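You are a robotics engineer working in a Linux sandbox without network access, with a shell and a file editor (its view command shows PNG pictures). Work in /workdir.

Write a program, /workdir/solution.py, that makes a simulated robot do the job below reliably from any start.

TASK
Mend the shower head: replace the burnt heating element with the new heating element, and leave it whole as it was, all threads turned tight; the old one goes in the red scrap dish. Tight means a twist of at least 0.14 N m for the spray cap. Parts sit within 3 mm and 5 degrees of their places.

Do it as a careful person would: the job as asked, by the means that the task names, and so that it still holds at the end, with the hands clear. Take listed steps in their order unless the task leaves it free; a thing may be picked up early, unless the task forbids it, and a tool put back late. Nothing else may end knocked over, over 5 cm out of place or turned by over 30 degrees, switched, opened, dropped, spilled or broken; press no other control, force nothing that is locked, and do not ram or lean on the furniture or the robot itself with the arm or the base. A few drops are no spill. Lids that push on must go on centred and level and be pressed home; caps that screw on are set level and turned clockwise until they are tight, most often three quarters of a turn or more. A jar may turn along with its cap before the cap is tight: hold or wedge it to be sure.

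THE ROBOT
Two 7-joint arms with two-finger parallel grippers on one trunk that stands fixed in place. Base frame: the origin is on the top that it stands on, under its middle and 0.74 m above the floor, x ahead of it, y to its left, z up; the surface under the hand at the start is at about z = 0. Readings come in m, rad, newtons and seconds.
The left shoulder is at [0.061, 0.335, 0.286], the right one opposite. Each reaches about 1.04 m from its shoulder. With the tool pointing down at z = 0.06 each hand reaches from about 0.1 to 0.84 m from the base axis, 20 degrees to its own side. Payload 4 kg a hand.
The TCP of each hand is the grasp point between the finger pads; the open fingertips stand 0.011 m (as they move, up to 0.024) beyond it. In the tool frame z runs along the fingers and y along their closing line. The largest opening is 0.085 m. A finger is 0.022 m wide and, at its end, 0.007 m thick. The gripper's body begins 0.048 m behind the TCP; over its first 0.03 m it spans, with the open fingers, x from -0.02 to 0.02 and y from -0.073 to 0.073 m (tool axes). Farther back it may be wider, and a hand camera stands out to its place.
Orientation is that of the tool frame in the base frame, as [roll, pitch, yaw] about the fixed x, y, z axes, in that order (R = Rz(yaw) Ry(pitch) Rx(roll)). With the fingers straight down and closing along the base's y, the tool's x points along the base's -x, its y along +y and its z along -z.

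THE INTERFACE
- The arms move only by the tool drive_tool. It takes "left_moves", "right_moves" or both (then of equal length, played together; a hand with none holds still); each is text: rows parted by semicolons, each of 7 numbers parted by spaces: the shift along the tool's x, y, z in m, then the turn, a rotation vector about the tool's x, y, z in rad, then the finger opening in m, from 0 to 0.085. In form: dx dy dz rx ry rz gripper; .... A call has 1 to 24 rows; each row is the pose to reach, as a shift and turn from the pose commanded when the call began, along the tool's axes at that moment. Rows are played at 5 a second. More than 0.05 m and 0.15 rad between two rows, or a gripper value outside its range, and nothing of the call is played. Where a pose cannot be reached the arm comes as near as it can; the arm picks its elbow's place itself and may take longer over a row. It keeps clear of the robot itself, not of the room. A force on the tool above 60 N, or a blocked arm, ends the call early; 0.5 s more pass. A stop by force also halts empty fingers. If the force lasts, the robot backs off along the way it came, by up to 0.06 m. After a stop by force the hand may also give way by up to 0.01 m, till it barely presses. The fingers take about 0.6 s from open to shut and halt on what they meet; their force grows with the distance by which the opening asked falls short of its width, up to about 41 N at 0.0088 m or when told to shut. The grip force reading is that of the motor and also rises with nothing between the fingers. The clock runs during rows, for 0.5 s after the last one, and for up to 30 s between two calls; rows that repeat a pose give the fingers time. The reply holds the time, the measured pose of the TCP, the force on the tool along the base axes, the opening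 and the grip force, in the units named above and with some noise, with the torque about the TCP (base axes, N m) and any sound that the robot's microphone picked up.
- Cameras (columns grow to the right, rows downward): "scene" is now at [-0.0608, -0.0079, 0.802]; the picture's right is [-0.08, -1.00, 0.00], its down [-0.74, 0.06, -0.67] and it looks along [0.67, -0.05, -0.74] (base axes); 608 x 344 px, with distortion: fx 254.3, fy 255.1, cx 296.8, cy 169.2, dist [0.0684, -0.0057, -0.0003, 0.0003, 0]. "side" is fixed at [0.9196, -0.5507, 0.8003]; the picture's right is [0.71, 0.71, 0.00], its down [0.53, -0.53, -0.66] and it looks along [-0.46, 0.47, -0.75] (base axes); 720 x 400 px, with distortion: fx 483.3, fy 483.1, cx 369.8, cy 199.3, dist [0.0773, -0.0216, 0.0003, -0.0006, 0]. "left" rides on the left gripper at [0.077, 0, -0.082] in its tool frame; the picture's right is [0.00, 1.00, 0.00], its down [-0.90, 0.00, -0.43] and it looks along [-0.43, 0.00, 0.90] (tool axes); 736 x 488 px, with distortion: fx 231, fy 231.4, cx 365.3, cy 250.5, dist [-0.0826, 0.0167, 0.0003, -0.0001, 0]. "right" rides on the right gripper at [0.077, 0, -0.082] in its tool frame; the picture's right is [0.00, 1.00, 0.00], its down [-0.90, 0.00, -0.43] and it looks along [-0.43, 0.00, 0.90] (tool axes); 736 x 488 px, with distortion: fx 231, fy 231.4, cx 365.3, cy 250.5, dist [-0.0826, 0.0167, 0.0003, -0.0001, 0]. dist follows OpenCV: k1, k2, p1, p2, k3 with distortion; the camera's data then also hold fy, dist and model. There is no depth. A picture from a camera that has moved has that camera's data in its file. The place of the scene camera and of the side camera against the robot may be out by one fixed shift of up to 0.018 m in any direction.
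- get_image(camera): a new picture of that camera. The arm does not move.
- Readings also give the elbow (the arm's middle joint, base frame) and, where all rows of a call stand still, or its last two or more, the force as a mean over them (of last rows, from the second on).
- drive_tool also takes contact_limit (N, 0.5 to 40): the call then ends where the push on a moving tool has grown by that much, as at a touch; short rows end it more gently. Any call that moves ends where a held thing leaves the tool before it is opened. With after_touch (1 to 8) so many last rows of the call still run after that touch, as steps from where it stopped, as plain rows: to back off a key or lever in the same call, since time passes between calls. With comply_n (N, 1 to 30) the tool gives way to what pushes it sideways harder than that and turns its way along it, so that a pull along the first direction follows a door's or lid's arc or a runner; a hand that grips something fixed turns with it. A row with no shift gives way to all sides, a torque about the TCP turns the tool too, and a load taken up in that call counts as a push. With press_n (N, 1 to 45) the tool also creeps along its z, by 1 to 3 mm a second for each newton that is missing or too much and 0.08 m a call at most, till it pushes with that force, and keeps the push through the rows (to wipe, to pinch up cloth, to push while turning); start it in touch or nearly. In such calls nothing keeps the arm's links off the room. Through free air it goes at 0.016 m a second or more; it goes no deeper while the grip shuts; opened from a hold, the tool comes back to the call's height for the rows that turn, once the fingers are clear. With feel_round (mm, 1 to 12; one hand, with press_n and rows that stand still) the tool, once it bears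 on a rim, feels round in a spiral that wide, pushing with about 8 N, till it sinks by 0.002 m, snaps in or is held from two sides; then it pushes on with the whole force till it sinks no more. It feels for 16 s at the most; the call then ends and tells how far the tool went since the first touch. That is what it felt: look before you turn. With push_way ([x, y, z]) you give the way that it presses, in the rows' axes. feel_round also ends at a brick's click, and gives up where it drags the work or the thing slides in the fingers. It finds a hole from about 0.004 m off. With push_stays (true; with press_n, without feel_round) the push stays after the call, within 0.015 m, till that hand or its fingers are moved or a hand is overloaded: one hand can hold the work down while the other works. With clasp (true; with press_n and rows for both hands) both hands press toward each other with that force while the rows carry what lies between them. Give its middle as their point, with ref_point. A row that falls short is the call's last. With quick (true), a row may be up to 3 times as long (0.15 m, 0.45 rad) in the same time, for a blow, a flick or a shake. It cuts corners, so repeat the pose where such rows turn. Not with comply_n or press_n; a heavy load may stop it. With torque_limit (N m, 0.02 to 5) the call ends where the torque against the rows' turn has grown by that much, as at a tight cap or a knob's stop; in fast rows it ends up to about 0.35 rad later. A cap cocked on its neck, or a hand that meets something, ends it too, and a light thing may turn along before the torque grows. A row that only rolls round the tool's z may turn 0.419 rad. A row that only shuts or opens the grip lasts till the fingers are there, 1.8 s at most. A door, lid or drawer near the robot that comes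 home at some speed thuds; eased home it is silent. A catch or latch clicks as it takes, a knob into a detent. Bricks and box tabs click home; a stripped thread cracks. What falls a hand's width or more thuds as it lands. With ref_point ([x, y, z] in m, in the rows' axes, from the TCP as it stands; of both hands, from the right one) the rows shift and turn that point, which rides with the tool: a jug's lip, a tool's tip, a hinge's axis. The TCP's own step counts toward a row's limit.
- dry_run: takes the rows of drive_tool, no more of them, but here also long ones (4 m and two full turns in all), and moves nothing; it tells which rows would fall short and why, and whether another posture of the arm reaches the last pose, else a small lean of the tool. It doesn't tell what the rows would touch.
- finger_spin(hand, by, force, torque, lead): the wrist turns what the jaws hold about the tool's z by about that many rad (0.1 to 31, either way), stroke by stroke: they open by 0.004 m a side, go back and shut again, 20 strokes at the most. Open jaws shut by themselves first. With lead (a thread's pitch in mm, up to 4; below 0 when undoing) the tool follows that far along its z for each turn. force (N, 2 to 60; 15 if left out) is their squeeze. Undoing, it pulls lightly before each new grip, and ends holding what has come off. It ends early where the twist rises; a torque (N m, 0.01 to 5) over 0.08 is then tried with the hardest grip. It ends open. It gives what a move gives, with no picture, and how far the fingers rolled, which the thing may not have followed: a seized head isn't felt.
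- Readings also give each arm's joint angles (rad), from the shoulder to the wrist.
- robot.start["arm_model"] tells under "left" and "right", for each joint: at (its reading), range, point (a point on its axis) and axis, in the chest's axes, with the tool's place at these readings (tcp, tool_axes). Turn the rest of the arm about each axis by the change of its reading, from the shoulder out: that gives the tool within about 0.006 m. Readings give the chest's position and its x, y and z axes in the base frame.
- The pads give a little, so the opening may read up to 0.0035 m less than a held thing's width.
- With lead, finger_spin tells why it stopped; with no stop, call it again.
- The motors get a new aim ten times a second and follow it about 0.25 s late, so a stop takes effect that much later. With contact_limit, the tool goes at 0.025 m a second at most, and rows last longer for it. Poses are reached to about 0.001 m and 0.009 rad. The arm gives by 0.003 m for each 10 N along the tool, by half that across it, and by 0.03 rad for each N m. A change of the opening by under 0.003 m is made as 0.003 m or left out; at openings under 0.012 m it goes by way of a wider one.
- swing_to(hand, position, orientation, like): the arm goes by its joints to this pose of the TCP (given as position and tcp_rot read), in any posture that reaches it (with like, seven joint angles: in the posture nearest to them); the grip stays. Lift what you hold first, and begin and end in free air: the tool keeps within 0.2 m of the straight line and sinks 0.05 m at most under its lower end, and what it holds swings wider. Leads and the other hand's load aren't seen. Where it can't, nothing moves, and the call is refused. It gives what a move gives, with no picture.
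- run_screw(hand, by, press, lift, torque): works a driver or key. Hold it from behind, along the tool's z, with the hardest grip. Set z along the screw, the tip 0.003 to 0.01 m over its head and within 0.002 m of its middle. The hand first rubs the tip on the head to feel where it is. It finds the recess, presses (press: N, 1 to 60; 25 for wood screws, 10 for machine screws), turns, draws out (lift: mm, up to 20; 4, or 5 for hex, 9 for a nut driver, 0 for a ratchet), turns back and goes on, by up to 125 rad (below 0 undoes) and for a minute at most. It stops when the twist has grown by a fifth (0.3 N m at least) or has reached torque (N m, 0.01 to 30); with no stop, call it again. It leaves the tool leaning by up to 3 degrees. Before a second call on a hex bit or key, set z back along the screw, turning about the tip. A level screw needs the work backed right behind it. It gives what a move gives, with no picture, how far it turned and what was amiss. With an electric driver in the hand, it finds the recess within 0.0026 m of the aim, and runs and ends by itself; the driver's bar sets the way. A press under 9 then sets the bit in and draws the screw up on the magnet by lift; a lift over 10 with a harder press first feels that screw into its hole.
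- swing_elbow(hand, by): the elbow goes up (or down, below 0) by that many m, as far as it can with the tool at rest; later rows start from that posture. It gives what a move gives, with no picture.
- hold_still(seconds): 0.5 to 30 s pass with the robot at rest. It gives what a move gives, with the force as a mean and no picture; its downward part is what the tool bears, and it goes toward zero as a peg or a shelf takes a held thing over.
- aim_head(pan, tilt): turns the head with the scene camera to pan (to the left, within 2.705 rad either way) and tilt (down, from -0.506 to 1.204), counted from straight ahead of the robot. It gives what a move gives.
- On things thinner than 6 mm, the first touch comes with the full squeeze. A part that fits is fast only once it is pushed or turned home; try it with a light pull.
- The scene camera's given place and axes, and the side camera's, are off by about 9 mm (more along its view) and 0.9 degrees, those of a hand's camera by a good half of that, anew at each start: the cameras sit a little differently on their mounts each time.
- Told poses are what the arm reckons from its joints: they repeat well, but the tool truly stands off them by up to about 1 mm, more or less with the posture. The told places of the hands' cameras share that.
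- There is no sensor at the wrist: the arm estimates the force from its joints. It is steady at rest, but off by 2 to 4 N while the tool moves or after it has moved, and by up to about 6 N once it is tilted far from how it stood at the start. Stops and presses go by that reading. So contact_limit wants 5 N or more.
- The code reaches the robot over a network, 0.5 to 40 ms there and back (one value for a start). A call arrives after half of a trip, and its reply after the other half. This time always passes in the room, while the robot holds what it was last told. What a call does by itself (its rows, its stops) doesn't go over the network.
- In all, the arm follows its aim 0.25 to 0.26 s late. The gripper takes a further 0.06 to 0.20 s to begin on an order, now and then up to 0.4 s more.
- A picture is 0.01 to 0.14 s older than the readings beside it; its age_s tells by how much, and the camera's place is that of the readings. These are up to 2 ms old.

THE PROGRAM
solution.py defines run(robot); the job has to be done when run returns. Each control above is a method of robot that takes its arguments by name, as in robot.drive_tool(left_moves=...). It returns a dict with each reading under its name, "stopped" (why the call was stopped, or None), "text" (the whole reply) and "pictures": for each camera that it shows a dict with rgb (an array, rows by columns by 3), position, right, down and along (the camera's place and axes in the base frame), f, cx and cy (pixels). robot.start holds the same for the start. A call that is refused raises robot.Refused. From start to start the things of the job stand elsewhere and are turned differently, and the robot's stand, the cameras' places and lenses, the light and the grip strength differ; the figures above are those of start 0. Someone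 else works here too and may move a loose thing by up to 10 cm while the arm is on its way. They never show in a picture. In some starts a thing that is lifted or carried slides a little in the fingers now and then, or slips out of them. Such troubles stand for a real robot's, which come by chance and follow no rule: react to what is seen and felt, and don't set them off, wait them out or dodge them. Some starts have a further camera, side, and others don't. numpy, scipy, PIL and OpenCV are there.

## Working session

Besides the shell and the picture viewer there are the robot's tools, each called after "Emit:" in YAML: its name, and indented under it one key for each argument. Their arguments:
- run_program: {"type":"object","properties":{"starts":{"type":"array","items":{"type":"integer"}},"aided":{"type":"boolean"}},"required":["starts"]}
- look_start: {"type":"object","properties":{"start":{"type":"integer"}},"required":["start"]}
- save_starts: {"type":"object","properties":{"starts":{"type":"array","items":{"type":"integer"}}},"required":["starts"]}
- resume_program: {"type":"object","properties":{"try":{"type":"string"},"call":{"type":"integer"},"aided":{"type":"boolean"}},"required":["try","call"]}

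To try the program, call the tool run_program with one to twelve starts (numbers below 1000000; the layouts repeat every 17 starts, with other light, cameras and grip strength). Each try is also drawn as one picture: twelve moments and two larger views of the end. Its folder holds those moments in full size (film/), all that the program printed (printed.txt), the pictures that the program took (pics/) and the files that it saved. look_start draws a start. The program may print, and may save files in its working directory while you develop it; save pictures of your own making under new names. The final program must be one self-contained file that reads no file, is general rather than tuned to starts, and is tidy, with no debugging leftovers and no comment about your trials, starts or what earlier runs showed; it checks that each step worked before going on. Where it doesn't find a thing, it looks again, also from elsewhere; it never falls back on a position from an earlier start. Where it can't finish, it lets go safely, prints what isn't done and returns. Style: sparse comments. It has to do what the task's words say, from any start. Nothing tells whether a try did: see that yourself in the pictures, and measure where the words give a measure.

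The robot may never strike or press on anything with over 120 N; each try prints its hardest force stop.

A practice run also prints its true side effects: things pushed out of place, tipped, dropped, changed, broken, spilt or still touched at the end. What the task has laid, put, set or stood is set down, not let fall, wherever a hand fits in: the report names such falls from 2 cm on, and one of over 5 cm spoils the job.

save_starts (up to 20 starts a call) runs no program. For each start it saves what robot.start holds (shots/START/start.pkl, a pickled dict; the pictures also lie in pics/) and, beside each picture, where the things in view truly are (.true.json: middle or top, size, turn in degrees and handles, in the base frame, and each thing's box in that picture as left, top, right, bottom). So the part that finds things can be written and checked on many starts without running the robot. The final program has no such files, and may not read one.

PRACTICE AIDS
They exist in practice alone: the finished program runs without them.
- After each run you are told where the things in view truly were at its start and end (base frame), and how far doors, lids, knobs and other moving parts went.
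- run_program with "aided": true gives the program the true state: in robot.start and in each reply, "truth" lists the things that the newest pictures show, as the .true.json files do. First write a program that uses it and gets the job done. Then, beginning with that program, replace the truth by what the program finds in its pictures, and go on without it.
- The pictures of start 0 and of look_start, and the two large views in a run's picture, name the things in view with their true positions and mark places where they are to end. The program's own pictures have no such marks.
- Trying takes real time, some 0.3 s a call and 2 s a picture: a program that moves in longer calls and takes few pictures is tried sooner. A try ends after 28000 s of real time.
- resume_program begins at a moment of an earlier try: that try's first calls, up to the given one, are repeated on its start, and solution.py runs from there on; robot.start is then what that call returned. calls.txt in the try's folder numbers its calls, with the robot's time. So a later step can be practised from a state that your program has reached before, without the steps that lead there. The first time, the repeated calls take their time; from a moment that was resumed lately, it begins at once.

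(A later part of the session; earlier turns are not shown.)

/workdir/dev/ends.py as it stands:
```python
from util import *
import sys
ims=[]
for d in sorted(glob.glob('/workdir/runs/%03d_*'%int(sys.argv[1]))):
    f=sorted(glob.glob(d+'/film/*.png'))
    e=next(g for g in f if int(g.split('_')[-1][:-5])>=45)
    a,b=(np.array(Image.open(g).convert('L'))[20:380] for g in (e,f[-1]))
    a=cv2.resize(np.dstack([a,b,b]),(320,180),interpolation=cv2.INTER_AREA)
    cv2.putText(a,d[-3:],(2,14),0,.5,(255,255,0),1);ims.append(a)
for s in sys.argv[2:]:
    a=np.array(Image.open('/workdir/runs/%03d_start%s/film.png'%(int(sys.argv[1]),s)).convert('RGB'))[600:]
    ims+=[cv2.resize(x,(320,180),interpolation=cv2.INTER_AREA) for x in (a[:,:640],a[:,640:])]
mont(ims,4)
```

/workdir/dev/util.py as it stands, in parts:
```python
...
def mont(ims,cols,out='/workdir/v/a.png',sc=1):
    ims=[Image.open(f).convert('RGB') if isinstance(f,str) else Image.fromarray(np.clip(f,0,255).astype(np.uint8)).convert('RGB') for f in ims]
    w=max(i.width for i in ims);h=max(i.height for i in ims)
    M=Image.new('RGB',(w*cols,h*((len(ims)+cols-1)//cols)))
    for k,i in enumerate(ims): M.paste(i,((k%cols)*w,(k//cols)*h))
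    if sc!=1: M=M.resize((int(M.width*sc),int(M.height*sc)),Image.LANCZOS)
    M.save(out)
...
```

View /workdir/v/a.png

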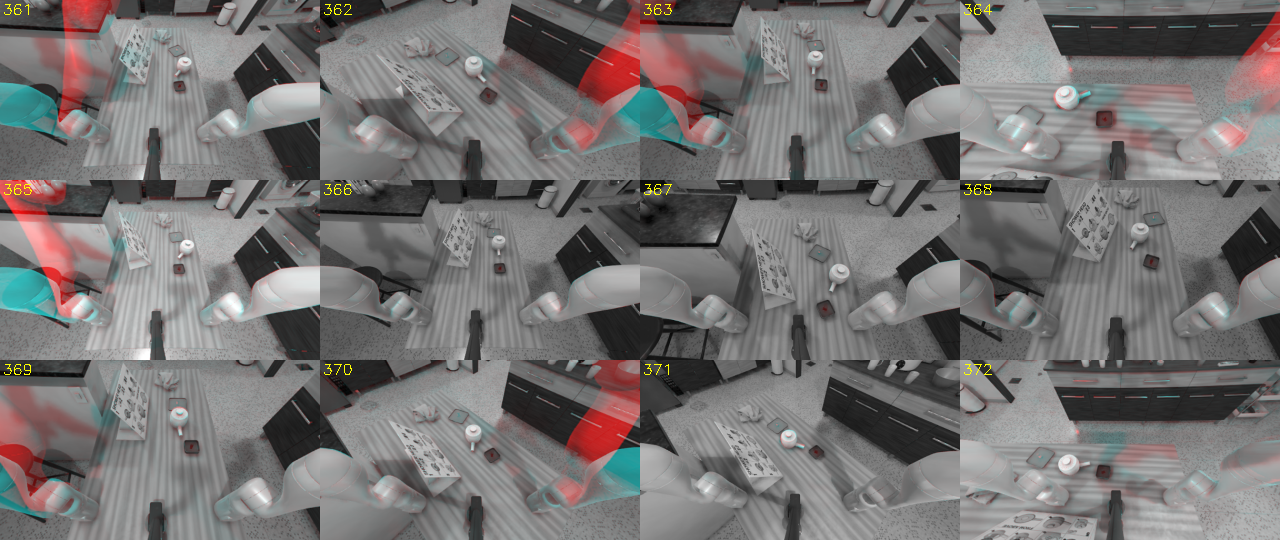

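Emit:
run_program:
  starts: [373,374,375,376,377,378,379,380,381,382,383,384]

```text
start 373: the program ran to its end; ended at 634 s after 403 calls; force stops 0; side effects: none; picture: runs/112_start373/film.png
truly, at the start (base frame, m): shower body middle [0.426, -0.212, 0.033], turned 49.0 degrees; new heating element middle [0.662, -0.285, 0.026], turned -3.0 degrees; spray cap middle [0.441, -0.195, 0.084], turned 49.0 degrees; shower scrap top [0.22, -0.218, 0.004], turned -1.0 degrees; shower leaflet middle [0.468, 0.157, 0.133], turned 4.0 degrees
truly, at the end (base frame, m): shower body middle [0.426, -0.212, 0.033], turned 49.0 degrees; new heating element middle [0.441, -0.195, 0.058], turned 49.0 degrees; spray cap middle [0.441, -0.195, 0.084], turned 51.0 degrees; burnt heating element middle [0.22, -0.22, 0.026], turned 67.0 degrees; shower scrap top [0.22, -0.218, 0.004], turned -1.0 degrees
truly, parts that move: kitchen light switch slides from 0 (shut) to 4 (open) mm: -0 at the start, -0 to -0 on the way, -0 at the end
The new element is in, the shower head is shut tight and the burnt element is in the dish.

start 374: the program ran to its end; ended at 665 s after 444 calls; force stops 0; side effects: none; picture: runs/112_start374/film.png
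truly, at the start (base frame, m): shower body middle [0.615, -0.154, 0.033], turned 38.0 degrees; new heating element middle [0.841, -0.154, 0.026], turned 24.0 degrees; spray cap middle [0.633, -0.14, 0.084], turned 38.0 degrees; shower scrap top [0.431, -0.183, 0.004], turned 6.0 degrees; shower leaflet middle [0.665, 0.151, 0.133], turned -11.0 degrees; red scrap dish middle [0.431, -0.183, 0.013], turned 6.0 degrees
truly, at the end (base frame, m): shower body middle [0.616, -0.154, 0.033], turned 39.0 degrees; new heating element middle [0.634, -0.14, 0.058], turned 39.0 degrees; spray cap middle [0.634, -0.14, 0.084], turned 46.0 degrees; burnt heating element middle [0.431, -0.185, 0.026], turned 67.0 degrees; shower scrap top [0.431, -0.183, 0.004], turned 6.0 degrees
truly, parts that move: kitchen light switch slides from 0 (shut) to 4 (open) mm: -0 at the start, -0 to -0 on the way, -0 at the end
The new element is in, the shower head is shut tight and the burnt element is in the dish.

start 375: the program ran to its end; ended at 596 s after 374 calls; force stops 0; side effects: none; picture: runs/112_start375/film.png
truly, at the start (base frame, m): shower body middle [0.237, 0.089, 0.033], turned 75.0 degrees; new heating element middle [0.234, 0.324, 0.026], turned 68.0 degrees; spray cap middle [0.243, 0.111, 0.084], turned 75.0 degrees; shower scrap top [0.169, -0.114, 0.004], turned 90.0 degrees; red scrap dish middle [0.169, -0.114, 0.013], turned 90.0 degrees; small green tray middle [0.234, 0.324, 0.006], turned 68.0 degrees
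truly, at the end (base frame, m): shower body middle [0.234, 0.086, 0.033], turned 73.0 degrees; new heating element middle [0.241, 0.108, 0.058], turned 73.0 degrees; spray cap middle [0.241, 0.108, 0.084], turned 72.0 degrees; burnt heating element middle [0.169, -0.114, 0.026], turned 180.0 degrees; shower scrap top [0.169, -0.114, 0.004], turned 90.0 degrees
The new element is in, the shower head is shut tight and the burnt element is in the dish.

start 376: the program ran to its end; ended at 814 s after 495 calls; force stops 0; side effects: none; picture: runs/112_start376/film.png
truly, at the start (base frame, m): shower body middle [0.577, -0.024, 0.033], turned 31.0 degrees; new heating element middle [0.673, 0.204, 0.026], turned 10.0 degrees; spray cap middle [0.596, -0.012, 0.084], turned 31.0 degrees; shower scrap top [0.363, -0.089, 0.004], turned 55.0 degrees; shower leaflet middle [0.308, 0.275, 0.133], turned 32.0 degrees; red scrap dish middle [0.363, -0.089, 0.013], turned 55.0 degrees; small green tray middle [0.673, 0.204, 0.006], turned 10.0 degrees
truly, at the end (base frame, m): shower body middle [0.577, -0.024, 0.033], turned 31.0 degrees; new heating element middle [0.597, -0.013, 0.058], turned 31.0 degrees; spray cap middle [0.597, -0.013, 0.084], turned 32.0 degrees; burnt heating element middle [0.364, -0.088, 0.026], turned 68.0 degrees; shower scrap top [0.363, -0.089, 0.004], turned 55.0 degrees
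truly, parts that move: syrup box flap turns from 0 (shut) to 150 (open) degrees: 4 at the start, 4 to 4 on the way, 4 at the end
The new element is in, the shower head is shut tight and the burnt element is in the dish.

start 377: the program ran to its end; ended at 761 s after 471 calls; force stops 0; side effects: none; picture: runs/112_start377/film.png
truly, at the start (base frame, m): shower body middle [0.534, -0.041, 0.033], turned 24.0 degrees; new heating element middle [0.663, 0.177, 0.026], turned 49.0 degrees; spray cap middle [0.555, -0.032, 0.084], turned 24.0 degrees; shower scrap top [0.375, -0.134, 0.004], turned 45.0 degrees; shower leaflet middle [0.319, 0.283, 0.133], turned 39.0 degrees; red scrap dish middle [0.375, -0.134, 0.013], turned 45.0 degrees; small green tray middle [0.663, 0.177, 0.006], turned 49.0 degrees
truly, at the end (base frame, m): shower body middle [0.534, -0.041, 0.033], turned 24.0 degrees; new heating element middle [0.555, -0.032, 0.058], turned 24.0 degrees; spray cap middle [0.555, -0.032, 0.084], turned 27.0 degrees; burnt heating element middle [0.372, -0.134, 0.026], turned 0.0 degrees; shower scrap top [0.375, -0.134, 0.004], turned 45.0 degrees
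truly, parts that move: syrup box flap turns from 0 (shut) to 150 (open) degrees: 4 at the start, 4 to 4 on the way, 4 at the end
The new element is in, the shower head is shut tight and the burnt element is in the dish.

start 378: the program ran to its end; ended at 697 s after 453 calls; force stops 0; side effects: none; picture: runs/112_start378/film.png
truly, at the start (base frame, m): shower body middle [0.611, -0.252, 0.033], turned -39.0 degrees; new heating element middle [0.872, -0.235, 0.026], turned 29.0 degrees; spray cap middle [0.629, -0.266, 0.084], turned -39.0 degrees; shower scrap top [0.428, -0.21, 0.004], turned 8.0 degrees; red scrap dish middle [0.428, -0.21, 0.013], turned 8.0 degrees; shower leaflet middle [0.672, 0.142, 0.133], turned -8.0 degrees
truly, at the end (base frame, m): shower body middle [0.612, -0.252, 0.033], turned -39.0 degrees; new heating element middle [0.63, -0.267, 0.058], turned -39.0 degrees; spray cap middle [0.63, -0.267, 0.084], turned -39.0 degrees; burnt heating element middle [0.427, -0.212, 0.026], turned 68.0 degrees; shower scrap top [0.428, -0.21, 0.004], turned 8.0 degrees
truly, parts that move: kitchen light switch slides from 0 (shut) to 4 (open) mm: -0 at the start, -0 to -0 on the way, -0 at the end
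The new element is in, the shower head is shut tight and the burnt element is in the dish.

start 379: the program ran to its end; ended at 612 s after 414 calls; force stops 0; side effects: none; picture: runs/112_start379/film.png
truly, at the start (base frame, m): shower body middle [0.539, -0.006, 0.033], turned 37.0 degrees; new heating element middle [0.694, 0.209, 0.026], turned 47.0 degrees; spray cap middle [0.557, 0.008, 0.084], turned 37.0 degrees; shower scrap top [0.354, -0.084, 0.004], turned 54.0 degrees; shower leaflet middle [0.328, 0.284, 0.133], turned 46.0 degrees; red scrap dish middle [0.354, -0.084, 0.013], turned 54.0 degrees; small green tray middle [0.694, 0.209, 0.006], turned 47.0 degrees
truly, at the end (base frame, m): shower body middle [0.539, -0.006, 0.033], turned 36.0 degrees; new heating element middle [0.557, 0.007, 0.058], turned 37.0 degrees; spray cap middle [0.557, 0.007, 0.084], turned 38.0 degrees; burnt heating element middle [0.356, -0.083, 0.026], turned 0.0 degrees; shower scrap top [0.354, -0.084, 0.004], turned 54.0 degrees
truly, parts that move: syrup box flap turns from 0 (shut) to 150 (open) degrees: 4 at the start, 4 to 4 on the way, 4 at the end
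The new element is in, the shower head is shut tight and the burnt element is in the dish.

start 380: the program ran to its end; ended at 693 s after 446 calls; force stops 0; side effects: none; picture: runs/112_start380/film.png
truly, at the start (base frame, m): shower body middle [0.639, -0.153, 0.033], turned -9.0 degrees; new heating element middle [0.88, -0.184, 0.026], turned 11.0 degrees; spray cap middle [0.661, -0.156, 0.084], turned -9.0 degrees; shower scrap top [0.446, -0.186, 0.004], turned -6.0 degrees; shower leaflet middle [0.682, 0.169, 0.133], turned 8.0 degrees; red scrap dish middle [0.446, -0.186, 0.013], turned -6.0 degrees
truly, at the end (base frame, m): shower body middle [0.639, -0.152, 0.033], turned -9.0 degrees; new heating element middle [0.661, -0.156, 0.058], turned -9.0 degrees; spray cap middle [0.661, -0.156, 0.084], turned -5.0 degrees; burnt heating element middle [0.447, -0.185, 0.026], turned 45.0 degrees; shower scrap top [0.446, -0.186, 0.004], turned -6.0 degrees
truly, parts that move: kitchen light switch slides from 0 (shut) to 4 (open) mm: -0 at the start, -0 to -0 on the way, -0 at the end
The new element is in, the shower head is shut tight and the burnt element is in the dish.

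start 381: the program ran to its end; ended at 635 s after 416 calls; force stops 0; side effects: none; picture: runs/112_start381/film.png
truly, at the start (base frame, m): shower body middle [0.325, 0.27, 0.033], turned 123.0 degrees; new heating element middle [0.203, 0.498, 0.026], turned 64.0 degrees; spray cap middle [0.312, 0.289, 0.084], turned 123.0 degrees; shower scrap top [0.207, 0.074, 0.004], turned 93.0 degrees; small green tray middle [0.203, 0.498, 0.006], turned 64.0 degrees; red scrap dish middle [0.207, 0.074, 0.013], turned 93.0 degrees; yellow t-shirt middle [0.138, 0.75, 0.022], its own corners (two of the hem, then the upper outer ends) [[0.189, 0.773, 0.003], [0.134, 0.744, 0.002], [0.106, 0.812, 0.001], [0.182, 0.635, 0.002]], the middle of its top edge [0.093, 0.715, 0.002], 22% lying open
truly, at the end (base frame, m): shower body middle [0.324, 0.27, 0.033], turned 123.0 degrees; new heating element middle [0.312, 0.289, 0.058], turned 122.0 degrees; spray cap middle [0.312, 0.289, 0.084], turned 122.0 degrees; burnt heating element middle [0.208, 0.075, 0.026], turned 90.0 degrees; shower scrap top [0.207, 0.074, 0.004], turned 93.0 degrees
The new element is in, the shower head is shut tight and the burnt element is in the dish.

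start 382: the program ran to its end; ended at 674 s after 443 calls; force stops 0; side effects: none; picture: runs/112_start382/film.png
truly, at the start (base frame, m): shower body middle [0.616, -0.266, 0.033], turned -40.0 degrees; new heating element middle [0.829, -0.216, 0.026], turned 9.0 degrees; spray cap middle [0.634, -0.281, 0.084], turned -40.0 degrees; shower scrap top [0.426, -0.194, 0.004], turned 4.0 degrees; shower leaflet middle [0.654, 0.193, 0.133], turned 18.0 degrees; red scrap dish middle [0.426, -0.194, 0.013], turned 4.0 degrees
truly, at the end (base frame, m): shower body middle [0.616, -0.266, 0.033], turned -40.0 degrees; new heating element middle [0.634, -0.281, 0.058], turned -40.0 degrees; spray cap middle [0.634, -0.281, 0.084], turned -41.0 degrees; burnt heating element middle [0.428, -0.196, 0.026], turned -68.0 degrees; shower scrap top [0.426, -0.194, 0.004], turned 4.0 degrees
truly, parts that move: kitchen light switch slides from 0 (shut) to 4 (open) mm: -0 at the start, -0 to -0 on the way, -0 at the end
The new element is in, the shower head is shut tight and the burnt element is in the dish.

start 383: the program ran to its end; ended at 650 s after 439 calls; force stops 0; side effects: none; picture: runs/112_start383/film.png
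truly, at the start (base frame, m): shower body middle [0.663, -0.21, 0.033], turned 1.0 degrees; new heating element middle [0.879, -0.189, 0.026], turned -7.0 degrees; spray cap middle [0.685, -0.21, 0.084], turned 1.0 degrees; shower scrap top [0.427, -0.2, 0.004], turned 3.0 degrees; red scrap dish middle [0.427, -0.2, 0.013], turned 3.0 degrees; shower leaflet middle [0.661, 0.126, 0.133], turned -10.0 degrees
truly, at the end (base frame, m): shower body middle [0.662, -0.21, 0.033], turned 0.0 degrees; new heating element middle [0.685, -0.21, 0.058], turned 0.0 degrees; spray cap middle [0.685, -0.21, 0.084], turned 3.0 degrees; burnt heating element middle [0.425, -0.202, 0.026], turned 67.0 degrees; shower scrap top [0.427, -0.2, 0.004], turned 3.0 degrees
truly, parts that move: kitchen light switch slides from 0 (shut) to 4 (open) mm: -0 at the start, -0 to -0 on the way, -0 at the end
The new element is in, the shower head is shut tight and the burnt element is in the dish.

start 384: the program ran to its end; ended at 622 s after 394 calls; force stops 0; side effects: none; picture: runs/112_start384/film.png
truly, at the start (base frame, m): shower body middle [0.319, -0.266, 0.033], turned -30.0 degrees; new heating element middle [0.558, -0.183, 0.026], turned -34.0 degrees; spray cap middle [0.338, -0.278, 0.084], turned -30.0 degrees; shower scrap top [0.124, -0.164, 0.004], turned 18.0 degrees; shower leaflet middle [0.356, 0.159, 0.133], turned 16.0 degrees; small green tray middle [0.558, -0.183, 0.006], turned -34.0 degrees
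truly, at the end (base frame, m): shower body middle [0.319, -0.266, 0.033], turned -31.0 degrees; new heating element middle [0.338, -0.278, 0.058], turned -30.0 degrees; spray cap middle [0.338, -0.278, 0.084], turned -32.0 degrees; burnt heating element middle [0.123, -0.165, 0.026], turned 68.0 degrees; shower scrap top [0.124, -0.164, 0.004], turned 18.0 degrees; guava middle [0.511, 0.737, 0.395], turned -90.0 degrees
truly, parts that move: kitchen light switch slides from 0 (shut) to 4 (open) mm: -0 at the start, -0 to -0 on the way, -0 at the end; syrup box flap turns from 0 (shut) to 150 (open) degrees: 4 at the start, 4 to 4 on the way, 4 at the end
The new element is in, the shower head is shut tight and the burnt element is in the dish.
```

```bash
cd /workdir/dev && python ends.py 112
```

```text
(no output)
```

View /workdir/v/a.png

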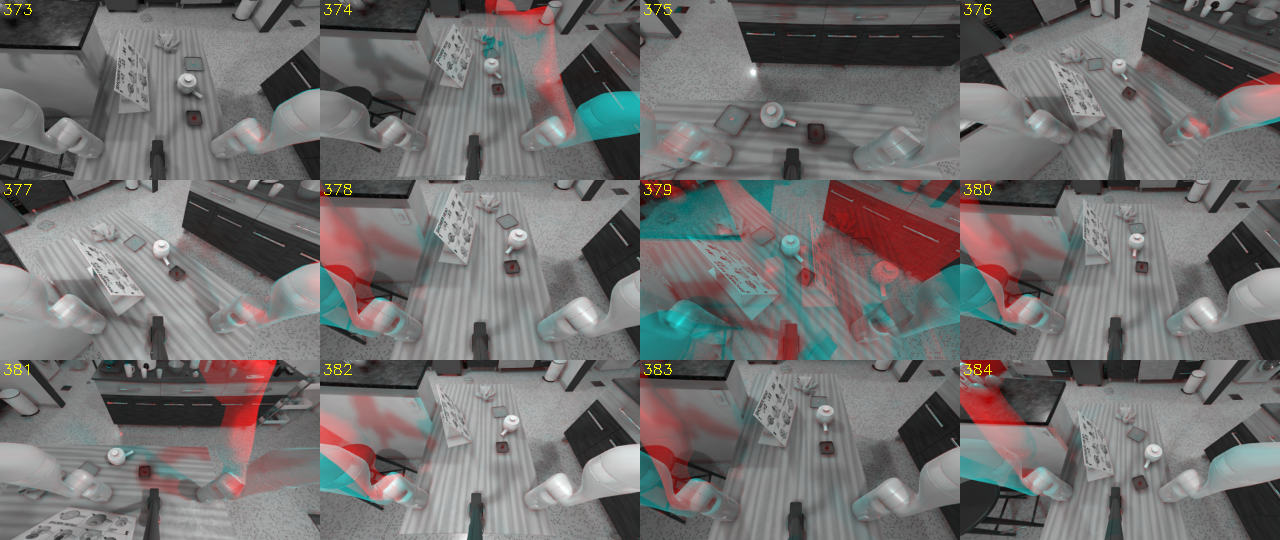

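```bash
cd /workdir/dev && python - <<'E'
from util import *
ims=[]
for s in (374,379):
    f=sorted(glob.glob(f'/workdir/runs/112_start{s}/film/*.png'))
    ims+=[cv2.resize(np.array(Image.open(g).convert('RGB'))[20:380],(400,225),interpolation=cv2.INTER_AREA) for g in (f[0],f[3],f[-1])]
mont(ims,3)
E
```

```text
(no output)
```

View /workdir/v/a.png

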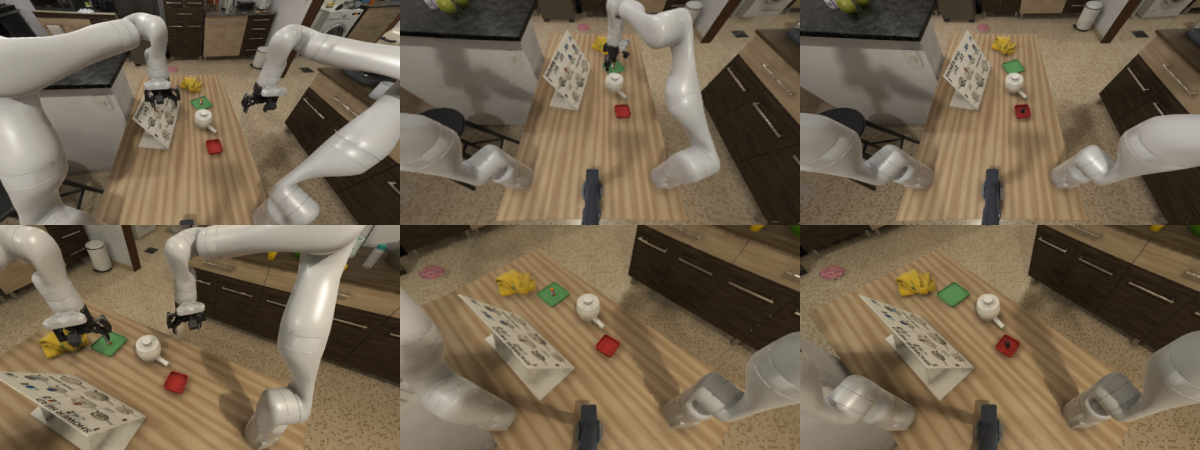

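Emit:
run_program:
  starts: [385,386,387,388,389,390,391,392,393,394,395,396]

```text
start 385: the program ran to its end; ended at 686 s after 431 calls; force stops 0; side effects: none; picture: runs/113_start385/film.png
truly, at the start (base frame, m): shower body middle [0.636, -0.15, 0.033], turned -29.0 degrees; new heating element middle [0.855, -0.295, 0.026], turned 15.0 degrees; spray cap middle [0.656, -0.161, 0.084], turned -29.0 degrees; shower scrap top [0.442, -0.223, 0.004], turned -21.0 degrees; red scrap dish middle [0.442, -0.223, 0.013], turned -21.0 degrees; shower leaflet middle [0.669, 0.139, 0.133], turned -17.0 degrees
truly, at the end (base frame, m): shower body middle [0.636, -0.151, 0.033], turned -29.0 degrees; new heating element middle [0.656, -0.162, 0.058], turned -29.0 degrees; spray cap middle [0.656, -0.162, 0.084], turned -27.0 degrees; burnt heating element middle [0.443, -0.224, 0.026], turned -45.0 degrees; shower scrap top [0.442, -0.223, 0.004], turned -21.0 degrees
truly, parts that move: kitchen light switch slides from 0 (shut) to 4 (open) mm: -0 at the start, -0 to -0 on the way, -0 at the end
The new element is in, the shower head is shut tight and the burnt element is in the dish.

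start 386: the program ran to its end; ended at 697 s after 439 calls; force stops 0; side effects: none; picture: runs/113_start386/film.png
truly, at the start (base frame, m): shower body middle [0.616, -0.155, 0.033], turned 5.0 degrees; new heating element middle [0.816, -0.164, 0.026], turned -4.0 degrees; spray cap middle [0.639, -0.153, 0.084], turned 5.0 degrees; shower scrap top [0.422, -0.22, 0.004], turned -1.0 degrees; shower leaflet middle [0.695, 0.164, 0.133], turned -2.0 degrees; red scrap dish middle [0.422, -0.22, 0.013], turned -1.0 degrees
truly, at the end (base frame, m): shower body middle [0.606, -0.155, 0.033], turned 4.0 degrees; new heating element middle [0.629, -0.153, 0.058], turned 4.0 degrees; spray cap middle [0.629, -0.153, 0.084], turned 5.0 degrees; burnt heating element middle [0.423, -0.219, 0.026], turned 23.0 degrees; shower scrap top [0.422, -0.22, 0.004], turned -1.0 degrees
truly, parts that move: kitchen light switch slides from 0 (shut) to 4 (open) mm: -0 at the start, -0 to -0 on the way, -0 at the end
The new element is in, the shower head is shut tight and the burnt element is in the dish.

start 387: the program ran to its end; ended at 649 s after 434 calls; force stops 0; side effects: none; picture: runs/113_start387/film.png
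truly, at the start (base frame, m): shower body middle [0.497, 0.022, 0.033], turned -4.0 degrees; new heating element middle [0.751, 0.151, 0.026], turned 65.0 degrees; spray cap middle [0.52, 0.02, 0.084], turned -4.0 degrees; shower scrap top [0.363, -0.109, 0.004], turned 33.0 degrees; shower leaflet middle [0.313, 0.304, 0.133], turned 39.0 degrees; red scrap dish middle [0.363, -0.109, 0.013], turned 33.0 degrees
truly, at the end (base frame, m): shower body middle [0.497, 0.022, 0.033], turned -4.0 degrees; new heating element middle [0.52, 0.02, 0.058], turned -4.0 degrees; spray cap middle [0.52, 0.02, 0.084], turned -5.0 degrees; burnt heating element middle [0.365, -0.11, 0.026], turned 0.0 degrees; shower scrap top [0.363, -0.109, 0.004], turned 33.0 degrees
truly, parts that move: syrup box flap turns from 0 (shut) to 150 (open) degrees: 4 at the start, 4 to 4 on the way, 4 at the end
The new element is in, the shower head is shut tight and the burnt element is in the dish.

start 388: the program ran to its end; ended at 591 s after 383 calls; force stops 0; side effects: none; picture: runs/113_start388/film.png
truly, at the start (base frame, m): shower body middle [0.463, 0.042, 0.033], turned 75.0 degrees; new heating element middle [0.65, 0.172, 0.026], turned 50.0 degrees; spray cap middle [0.469, 0.063, 0.084], turned 75.0 degrees; shower scrap top [0.389, -0.146, 0.004], turned 41.0 degrees; shower leaflet middle [0.3, 0.291, 0.133], turned 40.0 degrees; red scrap dish middle [0.389, -0.146, 0.013], turned 41.0 degrees; small green tray middle [0.65, 0.172, 0.006], turned 50.0 degrees
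truly, at the end (base frame, m): shower body middle [0.461, 0.043, 0.033], turned 63.0 degrees; new heating element middle [0.471, 0.063, 0.058], turned 64.0 degrees; spray cap middle [0.471, 0.063, 0.084], turned 66.0 degrees; burnt heating element middle [0.391, -0.144, 0.026], turned 68.0 degrees; shower scrap top [0.389, -0.146, 0.004], turned 41.0 degrees; guava middle [0.062, 0.859, 0.395], turned -45.0 degrees; guava middle [-0.018, 0.811, 0.395], turned -45.0 degrees; medicine box middle [-0.055, 0.928, 0.404], turned 43.0 degrees
truly, parts that move: syrup box flap turns from 0 (shut) to 150 (open) degrees: 4 at the start, 4 to 4 on the way, 4 at the end; kitchen light switch slides from 0 (shut) to 4 (open) mm: -0 at the start, -0 to -0 on the way, -0 at the end
The new element is in, the shower head is shut tight and the burnt element is in the dish.

start 389: the program ran to its end; ended at 716 s after 473 calls; force stops 0; side effects: none; picture: runs/113_start389/film.png
truly, at the start (base frame, m): shower body middle [0.25, 0.281, 0.033], turned 103.0 degrees; new heating element middle [0.328, 0.535, 0.026], turned 69.0 degrees; spray cap middle [0.245, 0.303, 0.084], turned 103.0 degrees; shower scrap top [0.212, 0.086, 0.004], turned 83.0 degrees; small green tray middle [0.328, 0.535, 0.006], turned 69.0 degrees; red scrap dish middle [0.212, 0.086, 0.013], turned 83.0 degrees
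truly, at the end (base frame, m): shower body middle [0.251, 0.282, 0.033], turned 103.0 degrees; new heating element middle [0.246, 0.304, 0.058], turned 103.0 degrees; spray cap middle [0.246, 0.304, 0.084], turned 106.0 degrees; burnt heating element middle [0.214, 0.084, 0.026], turned 112.0 degrees; shower scrap top [0.212, 0.086, 0.004], turned 83.0 degrees
The new element is in, the shower head is shut tight and the burnt element is in the dish.

start 390: the program ran to its end; ended at 619 s after 391 calls; force stops 0; side effects: none; picture: runs/113_start390/film.png
truly, at the start (base frame, m): shower body middle [0.426, -0.212, 0.033], turned 49.0 degrees; new heating element middle [0.662, -0.285, 0.026], turned -3.0 degrees; spray cap middle [0.441, -0.195, 0.084], turned 49.0 degrees; shower scrap top [0.22, -0.218, 0.004], turned -1.0 degrees; shower leaflet middle [0.468, 0.157, 0.133], turned 4.0 degrees; small green tray middle [0.662, -0.285, 0.006], turned -3.0 degrees; red scrap dish middle [0.22, -0.218, 0.013], turned -1.0 degrees
truly, at the end (base frame, m): shower body middle [0.425, -0.206, 0.033], turned 39.0 degrees; new heating element middle [0.443, -0.192, 0.058], turned 40.0 degrees; spray cap middle [0.443, -0.192, 0.084], turned 42.0 degrees; burnt heating element middle [0.22, -0.22, 0.026], turned 67.0 degrees; shower scrap top [0.22, -0.218, 0.004], turned -1.0 degrees
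truly, parts that move: kitchen light switch slides from 0 (shut) to 4 (open) mm: -0 at the start, -0 to -0 on the way, -0 at the end; syrup box flap turns from 0 (shut) to 150 (open) degrees: 4 at the start, 4 to 4 on the way, 4 at the end
The new element is in, the shower head is shut tight and the burnt element is in the dish.

start 391: the program ran to its end; ended at 790 s after 506 calls; force stops 0; side effects: none; picture: runs/113_start391/film.png
truly, at the start (base frame, m): shower body middle [0.615, -0.154, 0.033], turned 38.0 degrees; new heating element middle [0.841, -0.154, 0.026], turned 24.0 degrees; spray cap middle [0.633, -0.14, 0.084], turned 38.0 degrees; shower scrap top [0.431, -0.183, 0.004], turned 6.0 degrees; shower leaflet middle [0.665, 0.151, 0.133], turned -11.0 degrees; red scrap dish middle [0.431, -0.183, 0.013], turned 6.0 degrees
truly, at the end (base frame, m): shower body middle [0.615, -0.154, 0.033], turned 38.0 degrees; new heating element middle [0.633, -0.14, 0.058], turned -142.0 degrees; spray cap middle [0.633, -0.14, 0.084], turned 36.0 degrees; burnt heating element middle [0.43, -0.184, 0.026], turned 68.0 degrees; shower scrap top [0.431, -0.183, 0.004], turned 6.0 degrees
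truly, parts that move: kitchen light switch slides from 0 (shut) to 4 (open) mm: -0 at the start, -0 to -0 on the way, -0 at the end
Trouble: the shower head slipped out.
The new element is in, the shower head is shut tight and the burnt element is in the dish.

start 392: the program ran to its end; ended at 628 s after 385 calls; force stops 0; side effects: none; picture: runs/113_start392/film.png
truly, at the start (base frame, m): shower body middle [0.237, 0.089, 0.033], turned 75.0 degrees; new heating element middle [0.234, 0.324, 0.026], turned 68.0 degrees; spray cap middle [0.243, 0.111, 0.084], turned 75.0 degrees; shower scrap top [0.169, -0.114, 0.004], turned 90.0 degrees; small green tray middle [0.234, 0.324, 0.006], turned 68.0 degrees; red scrap dish middle [0.169, -0.114, 0.013], turned 90.0 degrees
truly, at the end (base frame, m): shower body middle [0.235, 0.091, 0.033], turned 85.0 degrees; new heating element middle [0.237, 0.113, 0.058], turned 85.0 degrees; spray cap middle [0.237, 0.113, 0.084], turned 85.0 degrees; burnt heating element middle [0.168, -0.113, 0.026], turned 135.0 degrees; shower scrap top [0.169, -0.114, 0.004], turned 90.0 degrees
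The new element is in, the shower head is shut tight and the burnt element is in the dish.

start 393: the program ran to its end; ended at 795 s after 461 calls; force stops 0; side effects: none; picture: runs/113_start393/film.png
truly, at the start (base frame, m): shower body middle [0.577, -0.024, 0.033], turned 31.0 degrees; new heating element middle [0.673, 0.204, 0.026], turned 10.0 degrees; spray cap middle [0.596, -0.012, 0.084], turned 31.0 degrees; shower scrap top [0.363, -0.089, 0.004], turned 55.0 degrees; shower leaflet middle [0.308, 0.275, 0.133], turned 32.0 degrees; small green tray middle [0.673, 0.204, 0.006], turned 10.0 degrees; red scrap dish middle [0.363, -0.089, 0.013], turned 55.0 degrees; yellow t-shirt middle [0.77, 0.433, 0.022], its own corners (two of the hem, then the upper outer ends) [[0.822, 0.414, 0.003], [0.763, 0.431, 0.002], [0.79, 0.5, 0.001], [0.719, 0.32, 0.002]], the middle of its top edge [0.713, 0.44, 0.002], 22% lying open
truly, at the end (base frame, m): shower body middle [0.577, -0.023, 0.033], turned 31.0 degrees; new heating element middle [0.596, -0.011, 0.058], turned 32.0 degrees; spray cap middle [0.596, -0.011, 0.084], turned 33.0 degrees; burnt heating element middle [0.364, -0.087, 0.026], turned 68.0 degrees; shower scrap top [0.363, -0.089, 0.004], turned 55.0 degrees
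truly, parts that move: syrup box flap turns from 0 (shut) to 150 (open) degrees: 4 at the start, 4 to 4 on the way, 4 at the end; kitchen light switch slides from 0 (shut) to 4 (open) mm: -0 at the start, -0 to -0 on the way, -0 at the end
The new element is in, the shower head is shut tight and the burnt element is in the dish.

start 394: the program ran to its end; ended at 772 s after 473 calls; force stops 0; side effects: none; picture: runs/113_start394/film.png
truly, at the start (base frame, m): shower body middle [0.534, -0.041, 0.033], turned 24.0 degrees; new heating element middle [0.663, 0.177, 0.026], turned 49.0 degrees; spray cap middle [0.555, -0.032, 0.084], turned 24.0 degrees; shower scrap top [0.375, -0.134, 0.004], turned 45.0 degrees; shower leaflet middle [0.319, 0.283, 0.133], turned 39.0 degrees; red scrap dish middle [0.375, -0.134, 0.013], turned 45.0 degrees; small green tray middle [0.663, 0.177, 0.006], turned 49.0 degrees
truly, at the end (base frame, m): shower body middle [0.535, -0.04, 0.033], turned 23.0 degrees; new heating element middle [0.555, -0.031, 0.058], turned 23.0 degrees; spray cap middle [0.555, -0.031, 0.084], turned 28.0 degrees; burnt heating element middle [0.374, -0.133, 0.026], turned -22.0 degrees; shower scrap top [0.375, -0.134, 0.004], turned 45.0 degrees
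truly, parts that move: syrup box flap turns from 0 (shut) to 150 (open) degrees: 4 at the start, 4 to 4 on the way, 4 at the end
The new element is in, the shower head is shut tight and the burnt element is in the dish.

start 395: the program ran to its end; ended at 708 s after 456 calls; force stops 0; side effects: none; picture: runs/113_start395/film.png
truly, at the start (base frame, m): shower body middle [0.611, -0.252, 0.033], turned -39.0 degrees; new heating element middle [0.872, -0.235, 0.026], turned 29.0 degrees; spray cap middle [0.629, -0.266, 0.084], turned -39.0 degrees; shower scrap top [0.428, -0.21, 0.004], turned 8.0 degrees; shower leaflet middle [0.672, 0.142, 0.133], turned -8.0 degrees; red scrap dish middle [0.428, -0.21, 0.013], turned 8.0 degrees
truly, at the end (base frame, m): shower body middle [0.612, -0.252, 0.033], turned -39.0 degrees; new heating element middle [0.63, -0.266, 0.058], turned -39.0 degrees; spray cap middle [0.63, -0.266, 0.084], turned -37.0 degrees; burnt heating element middle [0.429, -0.21, 0.026], turned 22.0 degrees; shower scrap top [0.428, -0.21, 0.004], turned 8.0 degrees
truly, parts that move: kitchen light switch slides from 0 (shut) to 4 (open) mm: -0 at the start, -0 to -0 on the way, -0 at the end
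The new element is in, the shower head is shut tight and the burnt element is in the dish.

start 396: the program ran to its end; ended at 654 s after 431 calls; force stops 0; side effects: none; picture: runs/113_start396/film.png
truly, at the start (base frame, m): shower body middle [0.539, -0.006, 0.033], turned 37.0 degrees; new heating element middle [0.694, 0.209, 0.026], turned 47.0 degrees; spray cap middle [0.557, 0.008, 0.084], turned 37.0 degrees; shower scrap top [0.354, -0.084, 0.004], turned 54.0 degrees; shower leaflet middle [0.328, 0.284, 0.133], turned 46.0 degrees; red scrap dish middle [0.354, -0.084, 0.013], turned 54.0 degrees; small green tray middle [0.694, 0.209, 0.006], turned 47.0 degrees
truly, at the end (base frame, m): shower body middle [0.539, -0.005, 0.033], turned 37.0 degrees; new heating element middle [0.558, 0.008, 0.058], turned 37.0 degrees; spray cap middle [0.558, 0.008, 0.084], turned 38.0 degrees; burnt heating element middle [0.357, -0.083, 0.026], turned 22.0 degrees; shower scrap top [0.354, -0.084, 0.004], turned 54.0 degrees
truly, parts that move: syrup box flap turns from 0 (shut) to 150 (open) degrees: 4 at the start, 4 to 4 on the way, 4 at the end; kitchen light switch slides from 0 (shut) to 4 (open) mm: -0 at the start, -0 to -0 on the way, -0 at the end
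The new element is in, the shower head is shut tight and the burnt element is in the dish.
```

```bash
cd /workdir/dev && cmp /workdir/solution.py /workdir/dev/solution_112.py && echo same; python ends.py 113; wc /workdir/solution.py; ls /workdir /workdir/dev
```

```text
same
 1985 11137 99760 /workdir/solution.py
/workdir:
__pycache__
dev
pics
runs
shots
solution.py
start0
v

/workdir/dev:
aid.py
audit.py
base.py
cal.py
cp0.pkl
cp1.pkl
cp2.pkl
cp3.pkl
dbg.py
draw.py
e1.py
e10.py
e2.py
e3.py
e4.py
e5.py
e6.py
e7.py
e8.py
e9.py
ed.py
ends.py
events.py
film.py
final.sh
forces.py
g1.txt
g2.txt
geo.py
h7.py
ih.py
lg.py
log.pkl
m10.py
m11.py
m12.py
m13.py
m14.py
m15.py
m16.py
m17.py
m18.pkl
m18.py
m19.py
m20.py
m21.py
m22.py
m23.py
m24.py
m25.py
m26.py
m27.py
m28.py
m28c.py
m29.py
m30.py
m31.py
m32.py
m33.py
m34.py
m35.py
m35b.py
m36.py
m37.py
m4.py
m5.py
m6.py
m7.py
m8.py
m9.py
maps.py
maps2.py
maps3.py
mk.sh
model.py
notes.pkl
off.py
probe_tw.py
pulls.py
s1.py
seen.py
shares.py
smoke.py
solution_053.py
solution_064.py
solution_074.py
solution_078.py
solution_082.py
solution_085.py
solution_093.py
solution_100.py
solution_112.py
src
src_028
src_033
src_034
src_038
src_048
src_050
src_051
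src_053
src_057
src_062
src_074
src_078
src_082
src_085
src_093
src_100
src_112
steps.txt
swings.npy
t1.py
t10.py
t11.py
t12.py
t13.py
t14.py
t15.py
t16.py
t17.py
t18.py
t19.py
t2.py
t20.py
t21.py
t22.py
t23.py
t24.py
t25.py
t26.py
t27.py
t28.py
t29.py
t3.py
t30.py
t31.py
t32.py
t33.py
t34.py
t35.py
t36.py
t37.py
t38.py
t39.py
t4.py
t40.py
t41.py
t42.py
t43.py
t44.py
t45.py
t46.py
t47.py
t48.py
t49.py
t5.py
t50.py
t51.py
t52.py
t53.py
t54.py
t55.py
t56.py
t6.py
t7.py
t8.py
t9.py
tq.py
unused.py
util.py
vt.py
wrap.py
x.py
```

View /workdir/v/a.png

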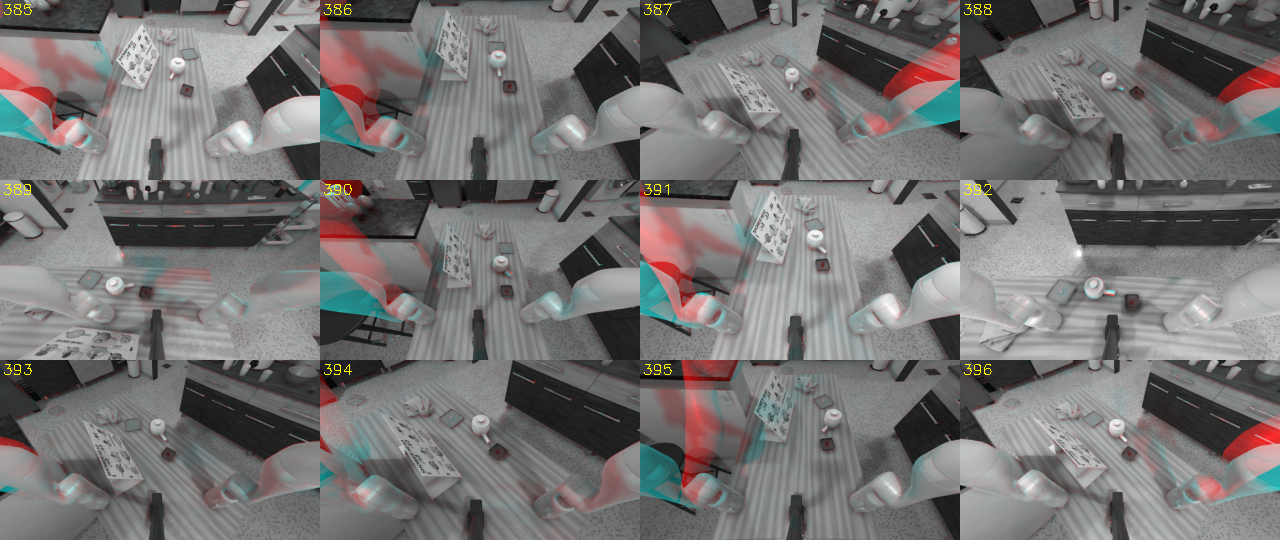

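```bash
cd /workdir; cat dev/ends.py; ls runs | tail -30
```

```text
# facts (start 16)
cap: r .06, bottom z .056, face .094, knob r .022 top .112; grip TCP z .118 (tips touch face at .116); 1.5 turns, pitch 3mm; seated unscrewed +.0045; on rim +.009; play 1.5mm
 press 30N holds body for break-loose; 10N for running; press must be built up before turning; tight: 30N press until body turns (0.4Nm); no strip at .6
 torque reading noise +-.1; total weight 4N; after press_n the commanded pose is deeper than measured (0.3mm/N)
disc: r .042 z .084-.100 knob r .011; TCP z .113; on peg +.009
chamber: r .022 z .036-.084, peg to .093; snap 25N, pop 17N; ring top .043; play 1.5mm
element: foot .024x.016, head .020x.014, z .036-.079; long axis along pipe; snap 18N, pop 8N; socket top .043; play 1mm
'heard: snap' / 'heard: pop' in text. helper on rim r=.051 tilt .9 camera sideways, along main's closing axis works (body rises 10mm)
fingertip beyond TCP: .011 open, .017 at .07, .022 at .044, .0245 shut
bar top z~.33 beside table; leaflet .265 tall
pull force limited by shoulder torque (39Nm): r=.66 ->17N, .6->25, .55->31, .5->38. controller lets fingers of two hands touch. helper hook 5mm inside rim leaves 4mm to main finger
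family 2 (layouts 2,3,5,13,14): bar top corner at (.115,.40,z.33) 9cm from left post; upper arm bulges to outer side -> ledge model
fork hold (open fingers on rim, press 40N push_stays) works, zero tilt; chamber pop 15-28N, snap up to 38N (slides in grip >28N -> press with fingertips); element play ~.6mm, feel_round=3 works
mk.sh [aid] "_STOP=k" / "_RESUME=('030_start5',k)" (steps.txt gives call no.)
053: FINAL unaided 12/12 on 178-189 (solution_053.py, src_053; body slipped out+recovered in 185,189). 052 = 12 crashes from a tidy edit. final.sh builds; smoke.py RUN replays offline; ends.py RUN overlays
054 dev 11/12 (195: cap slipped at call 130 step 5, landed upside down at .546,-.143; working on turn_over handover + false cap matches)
055/056: turn_over handover, lower() bump check, doubt() added; testing via resume 054_start195 call 130
057: 195 recovered fully (src_057). next: regression on slip starts, then final.sh + unaided batch on 202+
058: dev 7/7 on src_057 (slips are random per run)
062: outline fix ok (src_062). building final, unaided on 202+
from util import *
import sys
ims=[]
for d in sorted(glob.glob('/workdir/runs/%03d_*'%int(sys.argv[1]))):
    f=sorted(glob.glob(d+'/film/*.png'))
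    e=next(g for g in f if int(g.split('_')[-1][:-5])>=45)
    a,b=(np.array(Image.open(g).convert('L'))[20:380] for g in (e,f[-1]))
    a=cv2.resize(np.dstack([a,b,b]),(320,180),interpolation=cv2.INTER_AREA)
    cv2.putText(a,d[-3:],(2,14),0,.5,(255,255,0),1);ims.append(a)
for s in sys.argv[2:]:
    a=np.array(Image.open('/workdir/runs/%03d_start%s/film.png'%(int(sys.argv[1]),s)).convert('RGB'))[600:]
    ims+=[cv2.resize(x,(320,180),interpolation=cv2.INTER_AREA) for x in (a[:,:640],a[:,640:])]
mont(ims,4)
111_start367
111_start368
111_start369
111_start370
111_start371
111_start372
112_start373
112_start374
112_start375
112_start376
112_start377
112_start378
112_start379
112_start380
112_start381
112_start382
112_start383
112_start384
113_start385
113_start386
113_start387
113_start388
113_start389
113_start390
113_start391
113_start392
113_start393
113_start394
113_start395
113_start396
```

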